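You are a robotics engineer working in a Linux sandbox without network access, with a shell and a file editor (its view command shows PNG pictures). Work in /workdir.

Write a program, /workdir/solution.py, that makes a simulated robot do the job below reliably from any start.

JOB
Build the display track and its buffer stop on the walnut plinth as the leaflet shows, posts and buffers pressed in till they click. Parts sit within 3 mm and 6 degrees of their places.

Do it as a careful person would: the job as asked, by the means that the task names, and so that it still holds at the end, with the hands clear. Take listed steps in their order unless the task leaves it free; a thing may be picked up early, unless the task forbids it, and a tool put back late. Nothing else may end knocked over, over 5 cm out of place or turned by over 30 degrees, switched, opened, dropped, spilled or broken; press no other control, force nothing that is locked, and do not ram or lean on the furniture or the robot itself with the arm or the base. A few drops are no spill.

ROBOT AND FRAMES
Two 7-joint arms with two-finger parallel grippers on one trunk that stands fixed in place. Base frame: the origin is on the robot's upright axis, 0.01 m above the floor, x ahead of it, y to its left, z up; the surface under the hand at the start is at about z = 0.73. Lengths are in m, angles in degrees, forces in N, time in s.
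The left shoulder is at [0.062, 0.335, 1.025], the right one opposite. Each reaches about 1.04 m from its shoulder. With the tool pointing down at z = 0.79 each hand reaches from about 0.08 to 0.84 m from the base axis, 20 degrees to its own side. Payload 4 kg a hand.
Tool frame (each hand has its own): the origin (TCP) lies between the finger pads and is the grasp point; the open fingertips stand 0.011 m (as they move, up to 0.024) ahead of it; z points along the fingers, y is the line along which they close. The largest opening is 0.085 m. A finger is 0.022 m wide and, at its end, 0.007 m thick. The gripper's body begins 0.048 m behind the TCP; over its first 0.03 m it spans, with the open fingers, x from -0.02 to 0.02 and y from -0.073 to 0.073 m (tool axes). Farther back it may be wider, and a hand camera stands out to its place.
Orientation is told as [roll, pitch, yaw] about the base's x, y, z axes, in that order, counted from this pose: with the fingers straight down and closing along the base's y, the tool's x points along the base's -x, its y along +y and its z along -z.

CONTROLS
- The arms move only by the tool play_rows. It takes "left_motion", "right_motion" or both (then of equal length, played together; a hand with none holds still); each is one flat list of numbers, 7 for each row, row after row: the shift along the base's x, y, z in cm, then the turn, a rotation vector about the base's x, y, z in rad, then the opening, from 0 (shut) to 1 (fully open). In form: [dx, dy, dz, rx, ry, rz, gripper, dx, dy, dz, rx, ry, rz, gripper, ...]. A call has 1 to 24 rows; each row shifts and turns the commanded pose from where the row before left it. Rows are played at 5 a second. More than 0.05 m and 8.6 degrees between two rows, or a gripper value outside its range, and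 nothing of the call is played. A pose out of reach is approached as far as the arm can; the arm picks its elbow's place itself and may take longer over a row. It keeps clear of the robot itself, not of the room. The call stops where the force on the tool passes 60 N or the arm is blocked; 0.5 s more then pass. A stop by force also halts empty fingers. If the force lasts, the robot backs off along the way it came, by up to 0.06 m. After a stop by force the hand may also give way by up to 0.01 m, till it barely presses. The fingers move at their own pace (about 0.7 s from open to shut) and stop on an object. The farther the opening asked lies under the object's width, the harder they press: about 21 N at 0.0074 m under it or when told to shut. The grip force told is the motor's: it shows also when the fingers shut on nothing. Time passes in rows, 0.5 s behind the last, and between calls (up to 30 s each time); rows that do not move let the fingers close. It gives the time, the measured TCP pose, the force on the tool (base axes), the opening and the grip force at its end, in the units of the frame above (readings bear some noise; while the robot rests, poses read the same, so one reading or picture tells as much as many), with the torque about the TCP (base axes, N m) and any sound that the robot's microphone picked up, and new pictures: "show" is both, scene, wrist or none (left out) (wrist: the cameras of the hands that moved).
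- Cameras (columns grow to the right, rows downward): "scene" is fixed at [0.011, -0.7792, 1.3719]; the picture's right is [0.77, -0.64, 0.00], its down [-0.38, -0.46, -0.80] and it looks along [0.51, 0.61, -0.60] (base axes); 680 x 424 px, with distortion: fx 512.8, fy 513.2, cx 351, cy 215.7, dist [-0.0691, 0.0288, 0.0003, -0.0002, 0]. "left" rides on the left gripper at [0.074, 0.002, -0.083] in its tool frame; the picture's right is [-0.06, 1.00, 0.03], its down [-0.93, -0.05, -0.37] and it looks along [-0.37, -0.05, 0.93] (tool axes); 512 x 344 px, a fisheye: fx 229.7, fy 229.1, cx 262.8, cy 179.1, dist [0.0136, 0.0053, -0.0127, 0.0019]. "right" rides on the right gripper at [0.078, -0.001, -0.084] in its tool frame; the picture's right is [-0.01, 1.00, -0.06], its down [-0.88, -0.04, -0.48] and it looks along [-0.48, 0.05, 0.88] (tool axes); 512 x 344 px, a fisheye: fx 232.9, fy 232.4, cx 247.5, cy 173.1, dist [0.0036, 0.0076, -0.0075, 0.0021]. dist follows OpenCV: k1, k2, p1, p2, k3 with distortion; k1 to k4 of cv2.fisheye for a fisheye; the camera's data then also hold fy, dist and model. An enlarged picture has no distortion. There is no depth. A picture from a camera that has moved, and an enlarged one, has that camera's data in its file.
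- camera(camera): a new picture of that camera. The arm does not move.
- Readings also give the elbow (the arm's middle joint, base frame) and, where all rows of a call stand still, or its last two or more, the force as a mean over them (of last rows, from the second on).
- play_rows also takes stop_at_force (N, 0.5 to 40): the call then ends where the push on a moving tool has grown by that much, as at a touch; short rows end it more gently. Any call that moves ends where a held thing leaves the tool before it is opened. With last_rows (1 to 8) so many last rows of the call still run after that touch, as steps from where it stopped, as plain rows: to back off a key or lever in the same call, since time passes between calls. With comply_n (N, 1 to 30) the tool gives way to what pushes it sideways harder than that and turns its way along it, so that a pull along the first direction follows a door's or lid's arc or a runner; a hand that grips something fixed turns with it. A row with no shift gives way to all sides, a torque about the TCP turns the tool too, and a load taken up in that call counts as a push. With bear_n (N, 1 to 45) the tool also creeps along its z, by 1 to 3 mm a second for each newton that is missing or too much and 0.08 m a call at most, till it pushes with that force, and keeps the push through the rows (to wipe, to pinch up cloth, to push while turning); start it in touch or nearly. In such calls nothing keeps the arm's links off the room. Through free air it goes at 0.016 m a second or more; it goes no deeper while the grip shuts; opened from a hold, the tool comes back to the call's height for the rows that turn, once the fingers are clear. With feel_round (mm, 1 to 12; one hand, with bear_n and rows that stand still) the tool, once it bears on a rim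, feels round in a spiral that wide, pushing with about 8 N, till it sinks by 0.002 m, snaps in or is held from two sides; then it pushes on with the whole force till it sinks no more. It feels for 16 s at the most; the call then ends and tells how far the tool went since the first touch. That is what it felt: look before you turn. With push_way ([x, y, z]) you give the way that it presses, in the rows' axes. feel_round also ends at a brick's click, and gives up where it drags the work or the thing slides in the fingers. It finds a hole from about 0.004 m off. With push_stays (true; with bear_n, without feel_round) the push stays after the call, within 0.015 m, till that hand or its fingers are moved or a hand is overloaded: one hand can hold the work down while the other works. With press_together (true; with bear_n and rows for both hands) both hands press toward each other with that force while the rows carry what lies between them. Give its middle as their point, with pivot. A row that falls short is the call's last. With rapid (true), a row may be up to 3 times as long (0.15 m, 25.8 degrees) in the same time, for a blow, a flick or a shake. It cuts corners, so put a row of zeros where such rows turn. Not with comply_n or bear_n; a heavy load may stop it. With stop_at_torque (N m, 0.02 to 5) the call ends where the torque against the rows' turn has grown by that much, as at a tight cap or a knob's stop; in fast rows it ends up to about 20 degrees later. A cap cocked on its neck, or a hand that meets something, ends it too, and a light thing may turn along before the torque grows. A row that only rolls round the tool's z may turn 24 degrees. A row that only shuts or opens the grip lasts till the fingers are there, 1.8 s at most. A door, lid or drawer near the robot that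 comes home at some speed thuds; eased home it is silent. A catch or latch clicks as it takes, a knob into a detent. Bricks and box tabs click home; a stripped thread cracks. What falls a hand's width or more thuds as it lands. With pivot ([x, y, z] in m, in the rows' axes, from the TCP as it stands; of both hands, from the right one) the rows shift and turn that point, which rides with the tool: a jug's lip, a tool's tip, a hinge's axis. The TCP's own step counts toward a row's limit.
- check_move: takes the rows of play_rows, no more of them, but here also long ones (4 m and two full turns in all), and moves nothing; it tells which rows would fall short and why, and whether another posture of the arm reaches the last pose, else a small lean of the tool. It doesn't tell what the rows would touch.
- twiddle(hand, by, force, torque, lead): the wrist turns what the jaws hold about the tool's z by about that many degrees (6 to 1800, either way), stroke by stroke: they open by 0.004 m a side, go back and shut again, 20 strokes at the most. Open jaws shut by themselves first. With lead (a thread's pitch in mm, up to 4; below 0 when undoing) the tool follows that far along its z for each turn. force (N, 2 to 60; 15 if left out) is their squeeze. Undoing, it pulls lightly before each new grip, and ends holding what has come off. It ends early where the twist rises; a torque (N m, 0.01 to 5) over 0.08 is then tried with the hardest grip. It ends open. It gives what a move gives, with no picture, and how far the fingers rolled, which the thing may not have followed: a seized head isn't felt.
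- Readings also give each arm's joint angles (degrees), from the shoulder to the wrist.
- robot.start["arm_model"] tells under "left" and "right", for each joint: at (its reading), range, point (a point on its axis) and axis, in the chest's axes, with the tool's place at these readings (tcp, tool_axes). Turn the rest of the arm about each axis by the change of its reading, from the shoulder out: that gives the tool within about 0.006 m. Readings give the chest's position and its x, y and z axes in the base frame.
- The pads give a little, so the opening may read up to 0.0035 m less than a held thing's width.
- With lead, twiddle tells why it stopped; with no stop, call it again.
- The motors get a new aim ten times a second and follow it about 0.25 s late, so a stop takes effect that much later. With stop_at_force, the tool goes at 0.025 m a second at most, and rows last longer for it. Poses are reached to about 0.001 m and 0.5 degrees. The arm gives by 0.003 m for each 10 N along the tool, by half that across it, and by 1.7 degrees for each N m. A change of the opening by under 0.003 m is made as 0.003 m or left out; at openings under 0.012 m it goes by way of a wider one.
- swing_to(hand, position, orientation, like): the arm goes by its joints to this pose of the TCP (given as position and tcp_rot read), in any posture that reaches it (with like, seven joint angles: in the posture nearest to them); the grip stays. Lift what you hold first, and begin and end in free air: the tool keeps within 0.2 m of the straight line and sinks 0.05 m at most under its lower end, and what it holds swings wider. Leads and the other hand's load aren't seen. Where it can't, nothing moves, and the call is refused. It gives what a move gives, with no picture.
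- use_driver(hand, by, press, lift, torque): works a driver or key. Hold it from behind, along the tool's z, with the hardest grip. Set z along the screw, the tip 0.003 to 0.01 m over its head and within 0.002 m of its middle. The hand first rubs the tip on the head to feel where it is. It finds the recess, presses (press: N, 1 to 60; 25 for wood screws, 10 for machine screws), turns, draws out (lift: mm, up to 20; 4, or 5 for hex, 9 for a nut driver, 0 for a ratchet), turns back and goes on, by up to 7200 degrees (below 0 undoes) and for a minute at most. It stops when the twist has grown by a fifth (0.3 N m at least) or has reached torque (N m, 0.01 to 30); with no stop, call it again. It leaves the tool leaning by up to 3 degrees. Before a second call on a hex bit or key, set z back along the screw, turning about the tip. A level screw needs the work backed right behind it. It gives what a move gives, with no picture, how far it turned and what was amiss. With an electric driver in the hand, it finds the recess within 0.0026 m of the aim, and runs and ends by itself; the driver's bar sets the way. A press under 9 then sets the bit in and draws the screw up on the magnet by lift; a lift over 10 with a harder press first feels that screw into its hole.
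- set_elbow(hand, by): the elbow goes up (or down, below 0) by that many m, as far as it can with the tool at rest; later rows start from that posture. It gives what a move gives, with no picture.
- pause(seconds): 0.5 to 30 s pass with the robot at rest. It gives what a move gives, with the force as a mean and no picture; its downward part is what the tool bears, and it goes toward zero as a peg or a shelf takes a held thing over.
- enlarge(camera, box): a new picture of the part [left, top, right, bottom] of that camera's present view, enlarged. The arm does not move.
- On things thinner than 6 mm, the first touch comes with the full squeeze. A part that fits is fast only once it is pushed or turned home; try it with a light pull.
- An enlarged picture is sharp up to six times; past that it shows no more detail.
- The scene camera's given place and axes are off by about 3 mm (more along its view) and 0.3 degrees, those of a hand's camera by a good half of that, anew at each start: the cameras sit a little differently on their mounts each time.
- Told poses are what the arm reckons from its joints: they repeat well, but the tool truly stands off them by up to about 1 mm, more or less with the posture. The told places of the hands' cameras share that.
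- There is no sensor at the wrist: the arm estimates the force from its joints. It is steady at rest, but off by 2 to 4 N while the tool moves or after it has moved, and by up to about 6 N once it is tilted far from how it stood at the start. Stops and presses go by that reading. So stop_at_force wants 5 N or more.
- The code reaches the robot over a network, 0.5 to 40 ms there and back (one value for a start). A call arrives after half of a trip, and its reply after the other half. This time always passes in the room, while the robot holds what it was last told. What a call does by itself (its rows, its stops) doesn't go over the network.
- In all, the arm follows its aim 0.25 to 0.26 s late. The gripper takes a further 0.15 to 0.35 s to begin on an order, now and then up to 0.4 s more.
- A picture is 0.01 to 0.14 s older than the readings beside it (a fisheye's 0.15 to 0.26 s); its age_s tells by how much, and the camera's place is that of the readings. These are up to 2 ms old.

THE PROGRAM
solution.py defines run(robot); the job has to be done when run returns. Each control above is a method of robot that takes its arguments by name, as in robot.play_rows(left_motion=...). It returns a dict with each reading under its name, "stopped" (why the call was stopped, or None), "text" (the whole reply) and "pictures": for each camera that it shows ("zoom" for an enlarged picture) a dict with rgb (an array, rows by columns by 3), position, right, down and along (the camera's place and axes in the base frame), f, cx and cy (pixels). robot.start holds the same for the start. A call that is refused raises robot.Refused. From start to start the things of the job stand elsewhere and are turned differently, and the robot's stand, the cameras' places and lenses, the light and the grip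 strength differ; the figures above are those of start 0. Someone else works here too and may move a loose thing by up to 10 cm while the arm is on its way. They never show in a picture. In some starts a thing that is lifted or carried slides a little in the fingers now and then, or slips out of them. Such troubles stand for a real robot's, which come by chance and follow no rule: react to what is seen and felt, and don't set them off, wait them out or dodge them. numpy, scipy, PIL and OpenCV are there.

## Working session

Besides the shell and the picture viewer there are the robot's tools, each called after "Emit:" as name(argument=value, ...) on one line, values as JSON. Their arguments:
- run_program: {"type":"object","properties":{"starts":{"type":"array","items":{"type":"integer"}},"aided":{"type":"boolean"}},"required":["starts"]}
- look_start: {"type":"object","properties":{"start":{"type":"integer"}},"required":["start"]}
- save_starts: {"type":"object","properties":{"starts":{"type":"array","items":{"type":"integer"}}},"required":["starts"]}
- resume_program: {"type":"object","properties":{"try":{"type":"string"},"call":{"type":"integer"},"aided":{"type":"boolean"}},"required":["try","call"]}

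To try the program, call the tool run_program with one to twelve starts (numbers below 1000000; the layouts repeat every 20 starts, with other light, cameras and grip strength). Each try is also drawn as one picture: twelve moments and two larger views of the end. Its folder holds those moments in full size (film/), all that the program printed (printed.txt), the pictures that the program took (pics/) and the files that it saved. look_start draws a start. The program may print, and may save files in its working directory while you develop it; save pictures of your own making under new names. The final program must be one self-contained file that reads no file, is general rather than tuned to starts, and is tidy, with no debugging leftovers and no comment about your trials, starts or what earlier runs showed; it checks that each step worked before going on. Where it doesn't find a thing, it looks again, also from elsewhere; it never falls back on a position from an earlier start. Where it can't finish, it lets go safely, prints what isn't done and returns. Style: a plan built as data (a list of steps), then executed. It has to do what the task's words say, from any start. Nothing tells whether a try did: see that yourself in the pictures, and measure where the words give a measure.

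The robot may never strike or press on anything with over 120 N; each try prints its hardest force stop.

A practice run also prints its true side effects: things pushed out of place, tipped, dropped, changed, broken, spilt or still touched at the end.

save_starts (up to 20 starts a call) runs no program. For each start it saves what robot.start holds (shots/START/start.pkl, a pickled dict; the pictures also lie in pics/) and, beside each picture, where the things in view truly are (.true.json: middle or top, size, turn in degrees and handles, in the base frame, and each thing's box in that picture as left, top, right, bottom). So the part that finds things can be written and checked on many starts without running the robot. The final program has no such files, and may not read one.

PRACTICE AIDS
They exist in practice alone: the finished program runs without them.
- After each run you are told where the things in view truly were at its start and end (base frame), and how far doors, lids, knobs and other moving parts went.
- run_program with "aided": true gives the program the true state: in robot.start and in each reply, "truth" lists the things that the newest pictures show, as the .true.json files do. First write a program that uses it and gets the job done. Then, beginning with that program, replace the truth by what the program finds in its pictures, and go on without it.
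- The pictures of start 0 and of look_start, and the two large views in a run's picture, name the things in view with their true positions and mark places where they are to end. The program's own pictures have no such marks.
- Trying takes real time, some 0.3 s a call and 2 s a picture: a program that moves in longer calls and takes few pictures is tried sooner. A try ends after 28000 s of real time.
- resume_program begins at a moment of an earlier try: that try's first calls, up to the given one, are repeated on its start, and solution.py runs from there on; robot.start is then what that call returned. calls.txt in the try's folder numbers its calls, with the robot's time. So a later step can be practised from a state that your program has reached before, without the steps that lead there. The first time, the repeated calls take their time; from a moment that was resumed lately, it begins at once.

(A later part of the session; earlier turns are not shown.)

```bash
cd /workdir && cat src/70_builder.py
```

```text
# --------------------------------------------------------------------------
# Handling parts
# --------------------------------------------------------------------------

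class Handler(Scout):
    """Picks parts up, passes them from hand to hand and sets them down."""

    def approach(self, hold, tool):
        """Brings the hold's arm to its stand-off from the tool pose, with the other one out of the way; gives the arm."""
        self.park(self.other(hold.arm))
        hold.arm.set_jaws(hold.opening)
        self.travel(hold.arm, backed(tool))
        return hold.arm

    def reach(self, arm, tool):
        """Goes gently from the stand-off to the pose; tells whether the way was free."""
        arm.move(backed(tool, 30 * MM), rest=1)
        if not arm.nudge(tool, stop_at_force=8, rest=0):
            arm.nudge(tool, stride=3 * MM, stop_at_force=8, rest=0)
        return apart(arm.pose, tool)[0] < 3 * MM

    def close_on(self, arm, tool, width, doubt=3.5 * MM, jaws=0):
        """Reaches to the pose and closes the jaws that far round something of that width."""
        opening = arm.jaws
        if self.reach(arm, tool):
            arm.set_jaws(jaws)
            if abs(arm.width - width) < doubt:
                return
        arm.snags.append(tool)
        self.let_go(arm, opening)
        raise Setback("the fingers did not get hold of the part")

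    def let_go(self, arm, opening):
        arm.load = arm.dropped = None
        arm.set_jaws(opening)
        arm.move(backed(arm.aim), stride=12 * MM)

    def pick(self, part, hold):
        """Lifts the part; tells whether it did, or only found it shifted."""
        arm = self.approach(hold, hold.tool(part.pose))
        view = arm.look(around(part.corners, 8 * MM))
        doubts = [spread(np.array([2, 2, 1]), 1.5), spread(np.array([5, 5, 1.3]), 6)]
        seen = refit(part, [view], doubts, self.bench.things(but=part))
        if seen is None:
            self.bench.lose(part)
            return False
        shift, degrees = apart(part.pose, seen.pose)
        part.pose = seen.pose
        if shift > 4 * MM or degrees > 6:
            return False
        try:
            self.close_on(arm, hold.tool(part.pose), hold.grasp.width)
        except Setback:
            self.bench.lose(part)
            raise
        self.bench.loose.remove(part)
        arm.load = part.at(inverse(arm.pose) @ part.pose @ hold.spin)
        arm.move(shifted(arm.aim, 12 * MM * Z), shifted(arm.aim, STAND_OFF * Z), stride=10 * MM, rest=0)
        return True

    def see_load(self, arm, views=()):
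        """Measures how the load sits between the pads."""
        views = views or [arm.look(around(arm.carried(arm.pose)[0].corners, 8 * MM))]
        pose, doubt = arm.pose, spread if KINDS[arm.load.kind].round else sliding
        part = refit(arm.carried(pose)[0], views, [doubt(1, 2), doubt(4, 5), doubt(6, 15)],
                     self.bench.things(), pose[:3, [2, 0, 1]])
        if part is None:
            arm.play([np.zeros(6)])
            raise Setback(f"the {arm.load.kind} sits askew in the fingers")
        arm.load = part.at(inverse(pose) @ part.pose)

    def hand_over(self, transfer):
        giver, taker, grasp = transfer.pick.arm, transfer.put.arm, transfer.put.grasp
        taker.set_jaws(grasp.width + 16 * MM)
        self.travel(giver, transfer.meeting @ inverse(giver.load.pose))
        self.travel(taker, backed(transfer.meeting @ grasp.tool))
        self.see_load(giver)
        part = giver.carried(giver.pose)[0]
        part = refit(part, [taker.look(part.corners)], [spread(1.5, 1.5)], giver.body(giver.pose, giver.width)) or part
        self.close_on(taker, part.pose @ grasp.tool, grasp.width)
        taker.load = part.at(inverse(taker.pose) @ part.pose)
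        self.let_go(giver, giver.width + 12 * MM)
        self.park(giver)

    def set_down(self, arm, pose):
        """Lowers the load to about that pose, until it touches the table, and lets go."""
        tool = pose @ inverse(arm.load.pose)
        self.travel(arm, shifted(tool, STAND_OFF * Z))
        arm.nudge(shifted(tool, -10 * MM * Z), stride=3 * MM, stop_at_force=6, rest=0)
        self.bench.lose(arm.carried(arm.pose)[0])
        self.let_go(arm, arm.width + 14 * MM)

    def unload(self, arm):
        """Sets the load down at a free spot, whichever way up it is held."""
        part, room, options = arm.carried(arm.pose)[0], self.bench.room(), []
        for (rank, spot), yaw in itertools.product(enumerate(self.bench.free_spots(part)), range(-150, 181, 30)):
            shift = spot - np.r_[part.middle[:2], part.corners[:, 2].min()]
            tool = shifted(turned(arm.pose, Z, yaw, part.middle), shift)
            if room.gap(arm, shifted(tool, 8 * MM * Z), arm.width + 14 * MM, arm.load) > 2 * MM:
                options.append((20 * rank + 0.1 * abs(yaw) + strain(arm, [tool, backed(tool)]), tool @ arm.load.pose))
        self.park(self.other(arm))
        self.set_down(arm, *cheapest(options, f"there is no room for the {part.kind}"))

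    def poke(self, point):
        """Touches a point from above with the shut fingertips of one of the arms; gives that arm."""
        arm, tool = plan_poke(self.arms, self.bench.room(), point)
        self.park(self.other(arm))
        arm.set_jaws(0)
        self.travel(arm, shifted(tool, 25 * MM * Z))
        arm.nudge(shifted(tool, 15 * MM * Z), rest=1)
        arm.move(shifted(arm.aim, -30 * MM * Z), stride=2 * MM, stop_at_force=6, rest=0)
        if abs(step_between(tool, arm.pose)[2]) > 5 * MM:
            arm.move(shifted(arm.aim, STAND_OFF * Z))
            raise Setback("the fingertips did not meet the part")
        return arm

    def pin(self, part):
        """Slides a flat part along with the fingertips on its top."""
        skin, shift = apply(part.pose, part.shape.skin(2 * MM)), drags(self.bench, part)[0]
        aside = np.linalg.norm((skin - part.middle - 4 * MM * unit(shift))[:, :2], axis=1)
        arm = self.poke(skin[np.argmax(skin[:, 2] - 0.5 * aside)])
        arm.move(shifted(arm.aim, -1.5 * MM * Z), shifted(arm.aim, shift - 1.5 * MM * Z), stride=4 * MM, stop_at_force=18)
        arm.move(shifted(arm.aim, STAND_OFF * Z))

    def scoop(self, part):
        """Slides a round part along between the jaws. They shut on it only if neither finger stands behind it."""
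        hold, tool, shift = plan_scoop(self.bench, self.arms, part)
        arm = self.approach(hold, tool)
        if abs(unit(shift) @ tool[:3, 1]) > 0.8:
            self.close_on(arm, tool, hold.opening, jaws=hold.opening)
        else:
            self.close_on(arm, tool, 0.7 * hold.grasp.width, 0.5 * hold.grasp.width)
        arm.move(shifted(arm.aim, shift + MM * Z), stride=6 * MM, stop_at_force=12)
        self.let_go(arm, hold.opening)

    def drag(self, part):
        """Slides a part that cannot be taken properly into the open."""
        try:
            (self.scoop if KINDS[part.kind].round else self.pin)(part)
        finally:
            self.bench.lose(part)

    def fetch(self, kind, seat, helpers):
        """Gets a part into a hand, held so that it can go into the seat; gives that hold."""
        bench = self.bench
        for _ in range(6):
            parts = self.find_parts(kind)
            strays = [part for part in parts if bench.plinth.distance(part.corners - 15 * MM * Z).min() < 0]
            parts = strays[:1] or parts
            transfer = plan_transfer(bench, self.arms, parts, seat, helpers)
            plan_note(transfer, parts, seat)
            if transfer is None:
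                self.drag(parts[0])
            elif self.pick(transfer.part, transfer.pick):
                if transfer.meeting is not None:
                    self.hand_over(transfer)
                if transfer.stopover is None:
                    return transfer.put
                self.see_load(transfer.put.arm)
                self.set_down(transfer.put.arm, transfer.stopover @ transfer.put.spin)
        raise Setback(f"no {kind} could be taken the right way")

    def free_hands(self):
        """Brings both hands up and empties them."""
        for arm in self.arms:
            with suppress(Setback):
                arm.play([np.zeros(6)])
            if arm.dropped:
                self.bench.lose(arm.dropped)
                arm.dropped = None
                arm.set_jaws(arm.width + 12 * MM)
            if self.room_for(arm).gap(arm, arm.pose, arm.width, arm.load) < 15 * MM:
                arm.move(shifted(arm.aim, STAND_OFF * Z), stride=10 * MM)
        for arm in self.arms:
            if arm.load:
                self.unload(arm)


# --------------------------------------------------------------------------
# Building
# --------------------------------------------------------------------------

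TRIES = 9
TOLERANCE = 2.3 * MM
SWINGS = np.array([1.5, 1.8, 2.1, 2.1, 2.3, 2.3]) * MM
WIGGLES = (0, 1.3 * MM, 2.4 * MM)
FEELS = np.array(2 * [(0, 0.4), (0, 1.3), (0, -0.5), (1, 0.4), (-1, 0.4), (0, 2.2), (0, -1.4)]) * MM
DRIVES = [(12, 1.1, np.inf), (21, 1.3, 3.6), (26, 1.3, 0)]
CHAMFER = 1.3 * MM
FIRM = 40


class Insertion:
    """An arm's load on its way into a step's seat. Lengths count along that way, short of the seat."""

    def __init__(self, bench, step, hold):
        self.bench, self.step, self.arm, self.spin = bench, step, hold.arm, hold.spin
        self.depth = step.depth * MM * bench.scale

    @property
    def way(self):
        return self.bench.way(self.step)

    @property
    def sideways(self):
        return self.bench.plinth.pose[:3, 1]

    @property
    def short(self):
        return step_between(self.arm.pose, self.tool(0))[:3] @ self.way

    @property
    def sunk(self):
        return self.depth - self.short

    def tool(self, short):
        return shifted(self.bench.seat(self.step) @ self.spin @ inverse(self.arm.load.pose), -short * self.way)

    def line_up(self, offset=0):
        for short in self.depth + np.array([4, 2]) * MM:
            self.arm.nudge(shifted(self.tool(short), offset), self.bench.seated(self.step, short).place, rest=1)
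            note("lined", short * 1000, step_between(self.tool(0) @ self.arm.load.pose, self.arm.pose @ self.arm.load.pose) * 1000)

    def go_to(self, short, stride, **options):
        self.arm.move(shifted(self.arm.aim, (self.short - short) * self.way), stride=stride, rest=0, **options)
        note("missing", self.short * 1000)

    def wiggle(self, radius, lean):
        """Leans that far along the way and spirals across it, so that the load finds its seat.

        A part that is half in already is only moved from side to side.
        """
        way, sideways, roundness = self.way, self.sideways, self.short > self.depth / 2
        base, centre = shifted(self.arm.aim, lean * way), self.arm.carried(self.arm.pose)[0].place
        poses = []
        for share in np.linspace(0, 1, 23):
            offset = np.cos(17 * share) * sideways + roundness * np.sin(17 * share) * np.cross(way, sideways)
            twist = 0.4 * roundness * radius / MM * np.sin(10 * share)
            poses.append(shifted(turned(base, way, twist, centre), radius * np.sqrt(share) * offset))
        if radius:
            self.arm.move(*poses, base, rest=0)


class Builder(Handler):
    """Does the leaflet's steps."""

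    def clicked(self):
        return any(arm.clicks for arm in self.arms)

    def is_fast(self, step):
        """Whether the step's part has just clicked home or holds others, so that it is not to be taken out again."""
        return step.clicks and self.clicked() or any(later.into is step and later.name in self.bench.built for later in PLAN)

    def watch(self, arm, step):
        """Measures the work round the step's seat; gives the picture, which shows the arm's load too."""
        bench, other = self.bench, self.other(arm)
        seated = bench.seated(step)
        corners = np.vstack([thing.corners for thing in (seated, *arm.carried(arm.pose))])
        view = arm.look(np.vstack([around(corners, 12 * MM), around(seated.place, (42 if step.into else 65) * MM)]))
        screens = bench.loose + other.body(other.pose, other.width) + (arm.carried(arm.pose) or [seated, bench.part(step.name)])
        stop = {each.name: bench.part(each.name) for each in BUFFER_STOP if each.name in bench.built}
        work = (refit(bench.work(but=[step.name]), [view], [sliding(2, 0.7), sliding(6, 2)], screens)
                or refit(bench.work(but=[step.name, *stop]), [view], [sliding(2, 0.7)], [*screens, *stop.values()]))
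        if work:
            bench.plinth.pose = work.pose
        host = step.into and refit(bench.part(step.into.name), [view], [spread(0.7, 0.7), sliding(3, 2)],
                                   screens + bench.parts(but=step.into.name))
        if host:
            bench.mount(step.into.name, host)
        elif not work:
            raise Setback("the plinth is no longer where it was")
        return view

    def take_aim(self, arm, step, from_aside=False):
        """Measures the seat and the load; with the other hand's camera too, where one view is not enough."""
        views = [self.watch(arm, step)]
        if from_aside:
            with suppress(Setback):
                views.append(self.look_from_aside(arm))
        self.see_load(arm, views)

    def lower(self, insertion):
        """Lowers the load into its seat, firmly if it has to click; tells whether it went in."""
        arm, step = insertion.arm, insertion.step
        insertion.line_up()
        for radius in WIGGLES:
            insertion.wiggle(radius, 2 * MM)
            insertion.go_to(-4 * MM, 2 * MM, stop_at_force=7)
            if step.clicks and not self.clicked():
                bear(arm, -Z, FIRM, arm.pose[:3, 3])
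                if not self.clicked():
                    self.take_aim(arm, step, from_aside=True)
            if self.clicked() or insertion.short < (1.5 + step.leeway) * MM:
                return True
        return False

    def helpers(self, step):
        """The arm that has to hold against the step's push, if any does, with its tool pose."""
        if not step.brace:
            return {}
        bench, way = self.bench, self.bench.way(step)
        arm = max(self.arms, key=lambda arm: arm.side * way[1])
        return {arm: plan_brace(arm, bench.room(), bench.back(step), way)}

    @contextmanager
    def braced(self, arm, point, way):
        """Keeps the arm's shut fingertips at a point, to take a push along that way."""
        arm.set_jaws(0)
        tool = plan_brace(arm, self.room_for(arm), point, way)
        self.travel(arm, shifted(backed(tool, 20 * MM), 8 * MM * way))
        arm.move(shifted(tool, 8 * MM * way), stride=10 * MM)
        arm.nudge(shifted(tool, 0.5 * MM * way), stride=2 * MM, stop_at_force=8, rest=0)
        try:
            yield
        finally:
            aside = shifted(arm.aim, 15 * MM * way)
            arm.move(aside, backed(aside), stride=8 * MM, rest=0)

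    def push_in(self, insertion):
        """Feels for the hole with a buffer's peg and drives it in against the other hand; tells whether it went in."""
        arm, step, level = insertion.arm, insertion.step, insertion.tool(0)[2, 3]
        with self.braced(self.other(arm), self.bench.back(step), insertion.way):
            for (aside, up), enough in zip(FEELS, np.linspace(CHAMFER / 3, 0, len(FEELS))):
                insertion.line_up(aside * insertion.sideways + (level + up - insertion.tool(0)[2, 3]) * Z)
                insertion.go_to(insertion.depth - 3.5 * MM, MM)
                self.take_aim(arm, step)
                note("peg in", insertion.sunk * 1000)
                if insertion.sunk > enough and self.drive(insertion):
                    return True
                insertion.go_to(insertion.depth + 8 * MM, 4 * MM)
        return False

    def drive(self, insertion):
        """Pushes ever harder, until the load clicks home or is deep enough to be let go; tells whether it is in its hole."""
        arm, step, grip = insertion.arm, insertion.step, insertion.arm.load.place
        for force, least, enough in DRIVES:
            bear(arm, insertion.way, force, self.bench.seated(step).place, insertion.short + MM, self.other(arm))
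            if self.clicked():
                break
            self.take_aim(arm, step)
            note("peg in", insertion.sunk * 1000, "slid", np.linalg.norm(arm.load.place - grip) * 1000)
            if insertion.sunk < least * MM:
                return False
            if insertion.sunk > enough * MM or np.linalg.norm(arm.load.place - grip) > 3 * MM:
                break
        return True

    def insert(self, step, hold):
        """Brings the load into its seat and lets go. One that slips on its way in may well be in."""
        arm, insertion = hold.arm, Insertion(self.bench, step, hold)
        enter = self.push_in if step.brace else self.lower
        self.travel(arm, shifted(insertion.tool(insertion.depth + 7 * MM), 18 * MM * Z))
        self.take_aim(arm, step)
        arm.clicks = self.other(arm).clicks = 0
        for retry in range(3):
            arm.move(insertion.tool(insertion.depth + 7 * MM), stride=10 * MM)
            self.take_aim(arm, step, from_aside=retry > 0 or step.clicks)
            try:
                entered = enter(insertion)
            except Setback as setback:
                note("caught", setback)
                entered = self.clicked() or not arm.load or insertion.sunk > CHAMFER
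            if entered:
                self.bench.mount(step.name, self.bench.seated(step))
                return self.let_go(arm, hold.opening)
            insertion.go_to(insertion.depth + 3 * MM, 5 * MM)
        raise Setback(f"the {step.kind} does not go into its seat")

    def press(self, post, spot=POST_TOP, force=FIRM, slant=0.0):
        """Presses a post home with the shut fingertips on that spot, straight down or slanting away from the track."""
        arm = self.poke(self.bench.on_post(post, spot))
        bear(arm, unit(slant * self.bench.seat(post)[:3, 0] - Z), force, arm.pose[:3, 3], post.depth * MM)
        arm.move(shifted(arm.aim, 30 * MM * Z))

    def squeeze(self, buffer):
        """Presses a buffer home between both hands' fingertips, on its head and on the back of the beam.

        Half in, it droops and would jam, so its head is first raised under a light push.
        """
        bench, way, (helper,) = self.bench, self.bench.way(buffer), self.helpers(buffer)
        arm, head = self.other(helper), apply(bench.part(buffer.name).pose, BUFFER_TOP * bench.scale)
        droop = np.clip(bench.seat(buffer)[2, 3] - head[2], MM, 2.5 * MM)
        head[2] = bench.seat(buffer)[2, 3] - droop
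        self.park(arm)
        with self.braced(helper, bench.back(buffer), way), self.braced(arm, head, -way):
            level = arm.pose[2, 3] + droop
            helper.move(shifted(helper.aim, -4 * MM * way), rest=0)
            arm.move(shifted(arm.aim, 4 * MM * way), stride=2 * MM, rest=0)
            for _ in range(2):
                arm.move(shifted(arm.aim, 0.5 * MM * way + (level - arm.pose[2, 3]) * Z), rest=1)
            bear(arm, way, FIRM + 2, head, helper=helper)

    def rock(self, post, swing):
        """Rocks a post that far within its play, so that the beam's notches drop over it; leaves it upright."""
        bench, hold = self.bench, plan_pinch(self.bench, self.arms, post, POST_BY_ITS_BACK)
        arm = self.approach(hold, hold.tool(bench.seat(post)))
        self.watch(arm, post)
        tool = shifted(hold.tool(bench.seat(post)), -MM * Z)
        if self.reach(arm, tool):
            sway = (5 * MM + swing) * arm.aim[:3, 1]
            if swing:
                arm.move(*(shifted(arm.aim, side * sway) for side in (1, 1, -1, -1, 1, 1, -1, -1, 0)), stride=3 * MM)
            arm.set_jaws(0)
        self.let_go(arm, hold.opening)

    def slide(self, rail, shift):
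        hold = plan_pinch(self.bench, self.arms, rail, RAIL_BY_ITS_HEAD)
        tool = hold.tool(self.bench.seat(rail))
        arm = self.approach(hold, tool)
        self.close_on(arm, tool, hold.grasp.width)
        goal = shifted(arm.pose, shift)
        for _ in range(2):
            arm.nudge(goal)
        self.let_go(arm, hold.opening)

    def check(self, step):
        """Looks at the step's part, from more sides if in doubt.

        Gives how far it stands short of its seat, and how far its worst corner is out. A part
        that is not in its seat counts as loose again.
        """
        bench, views, clicked = self.bench, [], step.clicks and self.clicked()
        arm = min(self.arms, key=lambda arm: apart(arm.pose, bench.seat(step))[0] + 0.2 * arm.pose[2, 2])
        near = apart(arm.pose, bench.seat(step))[0] < 0.16 and arm.pose[2, 2] < -0.75 and not step.slides
        for line in [None] * bool(near) + list(SIGHT_LINES[[0, 4]]):
            try:
                if line is not None:
                    arm = self.go_look(bench.seat(step)[:3, 3], 0.85 * line)
                views.append(self.watch(arm, step))
            except Setback:
                continue
            others = [bench.plinth, *bench.loose, *bench.parts(but=step.name)]
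            part, score = best_fit(fit(bench.seated(step, short * MM), views, spread(doubt, doubt), others)
                                   for short in (range(0, 9, 2) if step.leeway and not clicked else [0])
                                   for doubt in ((1, 3) if views[1:] or step.slides or step.leeway else (1,)))
            gaps = bench.seated(step).corners - part.corners
            gaps -= np.outer(np.minimum(gaps @ bench.way(step), 0), bench.way(step))
            free = bench.seat(step)[:3, 0] if step.slides else bench.way(step) * (step.leeway > 0)
            short = np.mean(gaps @ free)
            off = np.linalg.norm(gaps - short * free, axis=1).max()
            note("seen", step.name, ps(inverse(bench.seat(step)) @ part.pose), f"short {short * 1000:.1f} off {off * 1000:.1f}")
            if score > FAIR_FIT and off < TOLERANCE + step.leeway * MM:
                if clicked:
                    return 0, np.abs(gaps @ bench.plinth.pose[:3, 1]).max()
                bench.mount(step.name, part if step.brace or step is BEAM else part.at(shifted(bench.seat(step), -short * free)))
                return short, np.linalg.norm(gaps, axis=1).max()
        if self.is_fast(step):
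            return 0, 0
        if not views:
            raise Setback("the plinth is no longer where it was")
        bench.unmount(step.name, part, score > FAIR_FIT)
        raise Setback(f"the {step.kind} is not in its seat")

    def click_home(self, step):
        """Presses the step's part until it clicks."""
        for _ in range(2):
            if not self.clicked():
                self.check(step)
                (self.squeeze if step.brace else self.press)(step)
        short = 0 if self.clicked() else self.check(step)[0]
        if short > (step.depth - 1) * MM * self.bench.scale:
            self.bench.unmount(step.name, self.bench.part(step.name))
        if short > 0.8 * MM:
            raise Setback(f"the {step.kind} has not clicked home")
        self.bench.mount(step.name, self.bench.seated(step))

    def true_up(self, step):
        """Works the posts until the step's part, a post or the beam, stands square in its seat."""
        bench, posts = self.bench, 3 * POSTS if step is BEAM else [step]
        short, out = self.check(step)
        for post, swing in zip(posts, SWINGS):
            if out > swing:
                with suppress(Setback):
                    if max(map(bench.stoop, posts)) > MM:
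                        self.press(max(posts, key=bench.stoop), force=32, slant=0.35)
                    else:
                        self.rock(post, swing * (step is BEAM and short > MM))
                short, out = self.check(step)
        if out > TOLERANCE and not self.is_fast(step):
            bench.unmount(step.name, bench.part(step.name))
        if step.name not in bench.built or apart(bench.part(step.name).pose, bench.seat(step))[0] > 3 * MM:
            raise Setback(f"the {step.kind} does not settle")

    def centre(self, rail):
        """Slides a rail along its seat until its ends are where they belong."""
        for limit in (1, 1.3, 1.6, 2):
            short = self.check(rail)[0]
            if abs(short) < limit * MM:
                return
            self.slide(rail, short * self.bench.seat(rail)[:3, 0])
        raise Setback("the rail is not centred")

    def attempt(self, step):
        if step.name not in self.bench.built:
            self.insert(step, self.fetch(step.kind, self.bench.seat(step), self.helpers(step)))
        if step.clicks:
            self.click_home(step)
        if step.strains:
            self.press(step.strains, BEAM_OVER_POST, 32)
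        if step.slides:
            self.centre(step)
        elif step.leeway:
            self.true_up(step.into or step)
        else:
            self.check(step)

    def complete(self, step):
        """Works at a step until it is seen to be done."""
        used = 0
        while used < TRIES:
            try:
                if used:
                    self.free_hands()
                    self.find_work()
                return self.attempt(step)
            except Setback as setback:
                print(f"{step.name}: {setback}")
                used += setback.tries
        raise Setback(f"{step.name} could not be fitted")

    def retire(self):
        """Lets go of everything safely and takes both hands away from the work."""
        if self.bench:
            with suppress(Setback):
                self.free_hands()
            for arm in self.arms:
                with suppress(Setback):
                    self.park(arm)


def run(robot):
    builder, to_do = Builder(robot), list(PLAN)
    try:
        builder.survey()
        while to_do:
            builder.complete(to_do[0])
            del to_do[0]
    except Setback as setback:
        print(f"Stopped: {setback}. Not done: {', '.join(step.name for step in to_do)}.")
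    builder.retire()
```

```bash
cd /workdir && cat src/00_head.py src/15_kit.py src/40_bench.py
```

```text
"""Builds the display track and its buffer stop on the walnut plinth.

The hand cameras find every part by fitting its edges to enlarged pictures.
PLAN lists the leaflet's steps; each one is fetched, fitted and then checked.
"""
import itertools
from collections import Counter
from contextlib import contextmanager, suppress
from copy import copy
from dataclasses import dataclass, field, replace
from functools import lru_cache, partial

import cv2
import numpy as np
from scipy.linalg import eigvalsh
from scipy.spatial import ConvexHull
from scipy.spatial.distance import cdist
from scipy.spatial.transform import Rotation
from scipy.stats import qmc

MM = 0.001
HANDS = ("left", "right")
X, Y, Z = np.eye(3)


class Setback(Exception):
    """One attempt at a step did not work; the step may be tried again. It uses up that many of the step's tries."""

    def __init__(self, complaint, tries=1):
        super().__init__(complaint)
        self.tries = tries


# --------------------------------------------------------------------------
# Poses: 4 x 4 matrices, lengths in metres, angles in degrees
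# --------------------------------------------------------------------------

def frame(place=(0, 0, 0), axes=np.eye(3)):
    pose = np.eye(4)
    pose[:3, :3], pose[:3, 3] = axes, place
    return pose


def turn(axis, degrees):
    return frame(axes=Rotation.from_rotvec(np.radians(degrees) * unit(axis)).as_matrix())


def unit(vector):
    return vector / (np.linalg.norm(vector, axis=-1, keepdims=True) + 1e-12)


def inverse(pose):
    return frame(-pose[:3, :3].T @ pose[:3, 3], pose[:3, :3].T)


def apply(pose, points):
    return points @ pose[:3, :3].T + pose[:3, 3]


def shifted(pose, shift):
    return frame(pose[:3, 3] + shift, pose[:3, :3])


def turned(pose, axis, degrees, about=None):
    """The pose turned about a base-frame axis through a point (its own origin by default)."""
    about = pose[:3, 3] if about is None else about
    return frame(about) @ turn(axis, degrees) @ frame(-about) @ pose


def stepped(pose, step):
    """The pose after a step: a shift and a rotation vector, both in base axes."""
    return frame(pose[:3, 3] + step[:3], Rotation.from_rotvec(step[3:6]).as_matrix() @ pose[:3, :3])


def step_between(start, end):
    spin = Rotation.from_matrix(end[:3, :3] @ start[:3, :3].T).as_rotvec()
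    return np.r_[end[:3, 3] - start[:3, 3], spin]


def apart(a, b):
    """Distance and angle between two poses."""
    step = step_between(a, b)
    return np.linalg.norm(step[:3]), np.degrees(np.linalg.norm(step[3:]))


def angle(a, b):
    return np.degrees(np.arccos(np.clip(unit(a) @ unit(b), -1, 1)))


def heading(vector):
    return np.degrees(np.arctan2(vector[1], vector[0]))


def spread(shift, degrees):
    """Uncertainty of a pose along and about the base axes, from mm and degrees."""
    return np.r_[np.ones(3) * shift * MM, np.ones(3) * np.radians(degrees)]


def sliding(shift, degrees):
    """Uncertainty of a pose that can only slide and turn on a plane across the third axis."""
    return spread(np.array([shift, shift, 0.6]), np.array([0.3, 0.3, degrees]))


def around(points, margin):
    return np.vstack([points + side * margin for side in (X, -X, Y, -Y)])


def thinned(rows, count):
    return np.asarray(rows)[np.linspace(0, len(rows) - 1, min(count, len(rows))).astype(int)]


FINGERS_DOWN = frame(axes=np.diag([-1.0, 1.0, -1.0]))


# --------------------------------------------------------------------------
# The kit: how each kind of part can lie and be held, and the leaflet's steps
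# --------------------------------------------------------------------------

@dataclass(frozen=True, eq=False)
class Pinch:
    """A way to hold a part, in its own frame and in mm: the jaws close along an axis, on one of the spots.

    The fingertips reach past the spot by one of the bites, and the pads' middle lies beside it by one of the offsets.
    """
    axis: np.ndarray
    width: float
    spots: list
    bites: tuple
    offsets: tuple = (0,)


@dataclass(frozen=True, eq=False)
class Kind:
    """A kind of thing, that many mm long. It can rest with any of its ups on top.

    It is the same after each of its spins about its own z, and looks much the same from above after its turns.
    """
    shape: object
    length: float
    ups: list
    spins: tuple
    turns: tuple
    pinches: list = ()

    @property
    def round(self):
        return self.spins is ANY

    def doubt(self, rise, tilt):
        """How uncertain a first sighting is, along the thing, across it and upward."""
        swing = min(12, 500 / self.length)
        return spread(np.array([3 + self.length / 40, 3.5, rise]), np.array([tilt, min(tilt, swing), swing]))


def along(xs, z):
    return [(x, 0, z) for x in xs]


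POST_BY_ITS_BACK = Pinch(Y, 12, [(11.5, 0, 46)], (6, 2))
RAIL_BY_ITS_HEAD = Pinch(Y, 8, along((0, 22, 44), 0), (5, 1, -2, -5))
NONE, HALF, QUARTER, ANY = (tuple(range(0, 360, step)) for step in (360, 180, 90, 30))
KINDS = {
    "plinth": Kind(plinth_shape, 340, [Z], NONE, HALF),
    "holder": Kind(holder_shape, 130, [Z], NONE, QUARTER),
    "post": Kind(post_shape, 75, [Y, -Y, X], NONE, ANY,
                 [Pinch(Y, 12, [(-2, 0, 44), (-4, 0, 14)], (12, 6)),
                  Pinch(X, 48, [(0, 0, 6)], (3,))]),
    "beam": Kind(beam_shape, 132, [Y, -Y, Z, -Z], NONE, HALF,
                 [Pinch(Y, 14, along((0, -14, 14, -28, 28), 0), (8, 4, 0)),
                  Pinch(Z, 22, along((0, -22, 22, -36, 36), 0), (4.5, 2, -1))]),
    "sleeper": Kind(sleeper_shape, 112, [Z, Y, -Y, -Z], HALF, NONE,
                    [Pinch(Y, 16, along((0, 14, 28, 44), 0), (5, 1, -2, -4)),
                     Pinch(Z, 16, along((0, 16, 46), 0), (5, 2))]),
    "rest": Kind(rest_shape, 120, [Z], HALF, NONE),
    "rail": Kind(rail_shape, 264, [Z, Y, -Y], HALF, NONE,
                 [RAIL_BY_ITS_HEAD, Pinch(Z, 18, along((0, 30, 44), 0), (2,))]),
    "lantern": Kind(lantern_shape, 37, [Z, X], ANY, ANY,
                    [Pinch(Y, 14, [(0, 0, 12), (0, 0, 17)], (9, 4.5, 0, -4)),
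                     Pinch(Z, 37, [(0, 0, 9.5)], (4.5, 2), (0, -6, 6))]),
    "buffer": Kind(buffer_shape, 26, [unit(X + 0.2 * Z), -Z], ANY, ANY,
                   [Pinch(Y, 20, [(0, 0, 14.5)], (6.5, 4.5, 2.5), (0, 5.5, 7)),
                    Pinch(Z, 26.5, [(0, 0, 4.25)], (6, 4, 2.5), (0, -6, 6)),
                    Pinch(Y, 15, [(0, 0, -1)], (6, 4))]),
}

# Where the kit's own stands keep parts, in mm.
SLOTS = {
    "post": ("holder", [frame((-28, y, 0)) for y in (-28, 28)]),
    "rail": ("rest", [frame((0, y, 3)) for y in (-19, 19)]),
}
STANDS = [stand for stand, _ in SLOTS.values()]

# Colours against the table's, as logarithms: brightness, red to green, green to blue; then their scatter.
TINTS = {
    "table": ((0, 0, 0), (0.2, 0.04, 0.05)),
    "trim": ((0.1, 0.22, 0.25), (0.3, 0.09, 0.11)),
    "plinth": ((-0.3, 0.29, 0.19), (0.35, 0.08, 0.08)),
    "holder": ((0.05, 0.2, 0.32), (0.3, 0.08, 0.09)),
    "rest": ((0.05, 0.2, 0.3), (0.3, 0.08, 0.09)),
    "sleeper": ((0.15, 0.2, 0.17), (0.3, 0.07, 0.06)),
    "rail": ((-0.5, 0.08, 0.04), (0.28, 0.05, 0.06)),
    "post": ((0.1, 0.12, 0.2), (0.3, 0.06, 0.07)),
    "beam": ((-0.3, 0.7, 0.2), (0.3, 0.17, 0.16)),
    "buffer": ((-0.8, 0.07, 0.04), (0.35, 0.06, 0.07)),
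    "lantern": ((-0.5, 0.5, 0.7), (0.45, 0.35, 0.3)),
}


@dataclass(frozen=True, eq=False)
class Step:
    """A part and its seat on the plinth (mm; x points to the buffer stop), entered along way by depth.

    Some parts may be let go with that much leeway, and worked home from there. Some click home,
    some sit in another part, and some are free to slide along their seat. Some are pushed in
    against the other hand, which braces at that point of the seat's frame; the post that this
    strains is then pressed down again.
    """
    name: str
    kind: str
    seat: np.ndarray
    way: np.ndarray
    depth: float
    leeway: float = 0
    clicks: bool = False
    into: "Step" = None
    slides: bool = False
    brace: tuple = ()
    strains: "Step" = None


RAIL_HEIGHT = 19 - POCKET_DEPTH
POSTS = [Step(f"post {n}", "post", frame((134, y, 0)), -Z, 9, 5, clicks=True) for n, y in enumerate((52, -52), 1)]
BEAM = Step("beam", "beam", frame((124, 0, 59)) @ turn(Z, 90), -Z, 18, 5)
PLAN = [
    *(Step(f"sleeper {n}", "sleeper", frame((x, 0, 8 - POCKET_DEPTH)) @ turn(Z, 90), -Z, POCKET_DEPTH)
      for n, x in enumerate(POCKETS, 1)),
    *(Step(f"rail {n}", "rail", frame((-28, y, RAIL_HEIGHT)), -Z, 6, slides=True) for n, y in enumerate((36, -36), 1)),
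    *POSTS,
    BEAM,
    *(Step(f"buffer {n}", "buffer", frame((117, y, 59)) @ turn(Y, -90), X, 9, 5,
           clicks=True, into=BEAM, brace=(0, -y / 10, -14), strains=POSTS[n - 1]) for n, y in enumerate((30, -30), 1)),
    Step("lantern", "lantern", frame((124, 0, 70)), -Z, 9, into=BEAM),
]
BUFFER_STOP = PLAN[PLAN.index(POSTS[0]):]


# --------------------------------------------------------------------------
# The bench: what is known to stand where
# --------------------------------------------------------------------------

SLAB = Shape().block((0, 2000), (-1500, 1500), (-1000, 0))

# In the table's frame: the wall behind it, and the space over its far end, which belongs to another kit.
WALL = Shape().block((510, 2500), (-1000, 2000), (0, 1000))
OTHER_KIT = Shape().block((0, 490), (1070, 2000), (0, 110)).block((280, 490), (1070, 2000), (0, 450))


class Bench:
    """The plinth with what is built on it, the loose parts, and everything that must be left alone."""

    def __init__(self, plinth, scale):
        self.plinth, self.scale = plinth, scale
        self.height = plinth.place[2] - 20 * MM * scale
        self.upright = plinth.pose[:3, 2]
        self.shapes = {name: kind.shape(scale) for name, kind in KINDS.items()}
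        self.table = None
        self.fixtures = {}
        self.loose = []
        self.built = {}
        self.last_seen = {}

    def sized(self, drawn):
        return frame(drawn[:3, 3] * self.scale * MM, drawn[:3, :3])

    def add(self, thing):
        """Notes a thing, unless something else is known to be in its place."""
        for points, depth in ((thing.shape.core(), 0), (thing.shape.skin(4 * MM), 1.5 * MM)):
            gaps = np.min([other.distance(apply(thing.pose, points)) for other in self.things()], axis=0)
            if np.mean(gaps < -depth) > 0.15:
                return
        if KINDS[thing.kind].pinches:
            self.loose.append(thing)
        else:
            self.fixtures[thing.kind] = thing

    def lose(self, part):
        """Notes that a part is no longer where it was thought to be, but probably near there."""
        self.loose = [other for other in self.loose if other is not part]
        self.last_seen[part.kind] = np.r_[part.middle[:2], self.height]

    def missing(self):
        """How many things of each kind are not accounted for."""
        return Counter([step.kind for step in PLAN] + STANDS) - Counter(t.kind for t in self.things())

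    def slots(self, kind):
        """Things of that kind as they would stand in their stand."""
        stand, poses = SLOTS.get(kind, (None, []))
        return [Thing(kind, self.shapes[kind], self.fixtures[stand].pose @ self.sized(pose))
                for pose in poses if stand in self.fixtures]

    def seat(self, step):
        """Where the step's part belongs, given where the plinth or the part that takes it stands."""
        seat = self.plinth.pose @ self.sized(step.seat)
        if step.into:
            seat = self.part(step.into.name).pose @ inverse(self.seat(step.into)) @ seat
        return seat

    def way(self, step):
        return self.seat(step)[:3, :3] @ step.seat[:3, :3].T @ step.way

    def seated(self, step, short=0.0):
        """The step's part as it stands in its seat, or that far short of it."""
        return Thing(step.kind, self.shapes[step.kind], shifted(self.seat(step), -short * self.way(step)))

    def back(self, step):
        """The point behind the step's seat where its push is taken."""
        return apply(self.seat(step), np.array(step.brace) * MM * self.scale)

    def on_post(self, post, spot):
        """Where a spot of a post's frame is; once the beam lies on the post, the beam tells."""
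        pose = self.seat(replace(post, into=BEAM)) if BEAM.name in self.built else self.part(post.name).pose
        return apply(pose, spot * self.scale)

    def stoop(self, post):
        """How far a post's top leans towards the track."""
        return POST_TOP[0] * self.scale - apply(inverse(self.seat(post)), self.on_post(post, POST_TOP))[0]

    def part(self, name):
        return self.built[name].at(self.plinth.pose @ self.built[name].pose)

    def parts(self, but=None):
        return [self.part(name) for name in self.built if name != but]

    def mount(self, name, part):
        self.built[name] = part.at(inverse(self.plinth.pose) @ part.pose)

    def unmount(self, name, part, seen=True):
        del self.built[name]
        self.lose(part)
        if seen:
            self.loose.append(part)

    def work(self, but=()):
        """The plinth and what is built on it, but for the named parts, as one thing standing flat on the table."""
        up = self.plinth.pose[:3, 2]
        pose = turned(self.plinth.pose, np.cross(up, self.upright), angle(up, self.upright))
        pose[2, 3] = self.height + 20 * MM * self.scale
        parts = [part for name, part in self.built.items() if name not in but]
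        return Thing("work", Group([self.plinth.at(frame()), *parts]), pose)

    def things(self, but=None):
        things = [self.plinth, *self.parts(), *self.fixtures.values(), *self.loose]
        return [thing for thing in things if thing is not but]

    def spot(self, depth, aside):
        """The place on the table that far from its front and that far to the left of the plinth's middle."""
        middle = apply(inverse(self.table.pose), self.plinth.place)[1]
        return apply(self.table.pose, np.array([depth, middle + aside, 0]))

    def free_spots(self, part):
        """A few places with room for the part, well away from the table's edges; the best first."""
        spots = np.array([self.spot(x, y) for x in np.arange(0.08, 0.36, 0.02) for y in np.arange(-0.36, 0.35, 0.02)])
        gaps = [thing.distance(spots + 5 * MM * Z) for thing in self.things(but=part)]
        gaps = np.min(gaps + [-self.table.distance(spots - 0.1 * Z)], axis=0) - KINDS[part.kind].length * MM / 2
        merits = np.minimum(gaps, 45 * MM) - 0.15 * np.linalg.norm(spots[:, :2] - (0.45, 0), axis=1)
        chosen = []
        for spot in spots[np.argsort(-merits)]:
            if all(np.linalg.norm(spot - other) > 0.12 for other in chosen):
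                chosen.append(spot)
        return chosen[:4]

    def out_of_bounds(self):
        return [Thing("bounds", shape, self.table.pose) for shape in (WALL, OTHER_KIT)]

    def room(self, but=None, extra=()):
        """Everything a hand has to keep off."""
        return Room([Thing("table", SLAB, frame(self.height * Z)), *self.out_of_bounds(), *self.things(but), *extra])


class Room:
    """Things to keep clear of."""
    PLENTY = 20 * MM

    def __init__(self, things):
        self.things = things
        self.low = np.array([thing.corners.min(axis=0) for thing in things])
        self.high = np.array([thing.corners.max(axis=0) for thing in things])

    def gap_to(self, points, most=PLENTY, least=0):
        """The points' clearance; it is exact only between least and most."""
        near = np.all((points.min(axis=0) < self.high + most) & (points.max(axis=0) > self.low - most), axis=1)
        for k in np.flatnonzero(near):
            close = points[points[:, 2] < self.high[k, 2] + most]
            close = close[np.all((close > self.low[k] - most) & (close < self.high[k] + most), axis=1)]
            if len(close):
                most = min(most, self.things[k].distance(close).min())
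            if most < least:
                break
        return most

    def gap(self, arm, pose, opening, load=None):
        """The clearance of the arm and its load with the tool at that pose, up to PLENTY."""
        fingers, wrist = arm.body(pose, opening)
        gap = self.gap_to(apply(pose, fingers.shape.skin(4 * MM)))
        if gap > 0:
            gap = min(gap, self.gap_to(apply(pose, wrist.shape.skin(10 * MM)), 24 * MM) - 4 * MM)
        if gap > 0:
            forearm = np.linspace(arm.linkage.wrist(pose), arm.linkage.shoulder, 15)
            gap = min(gap, self.gap_to(forearm, 70 * MM) - 50 * MM)
        if gap > 0 and load:
            gap = self.gap_to(apply(pose @ load.pose, load.shape.skin(4 * MM)), gap)
        return gap
```

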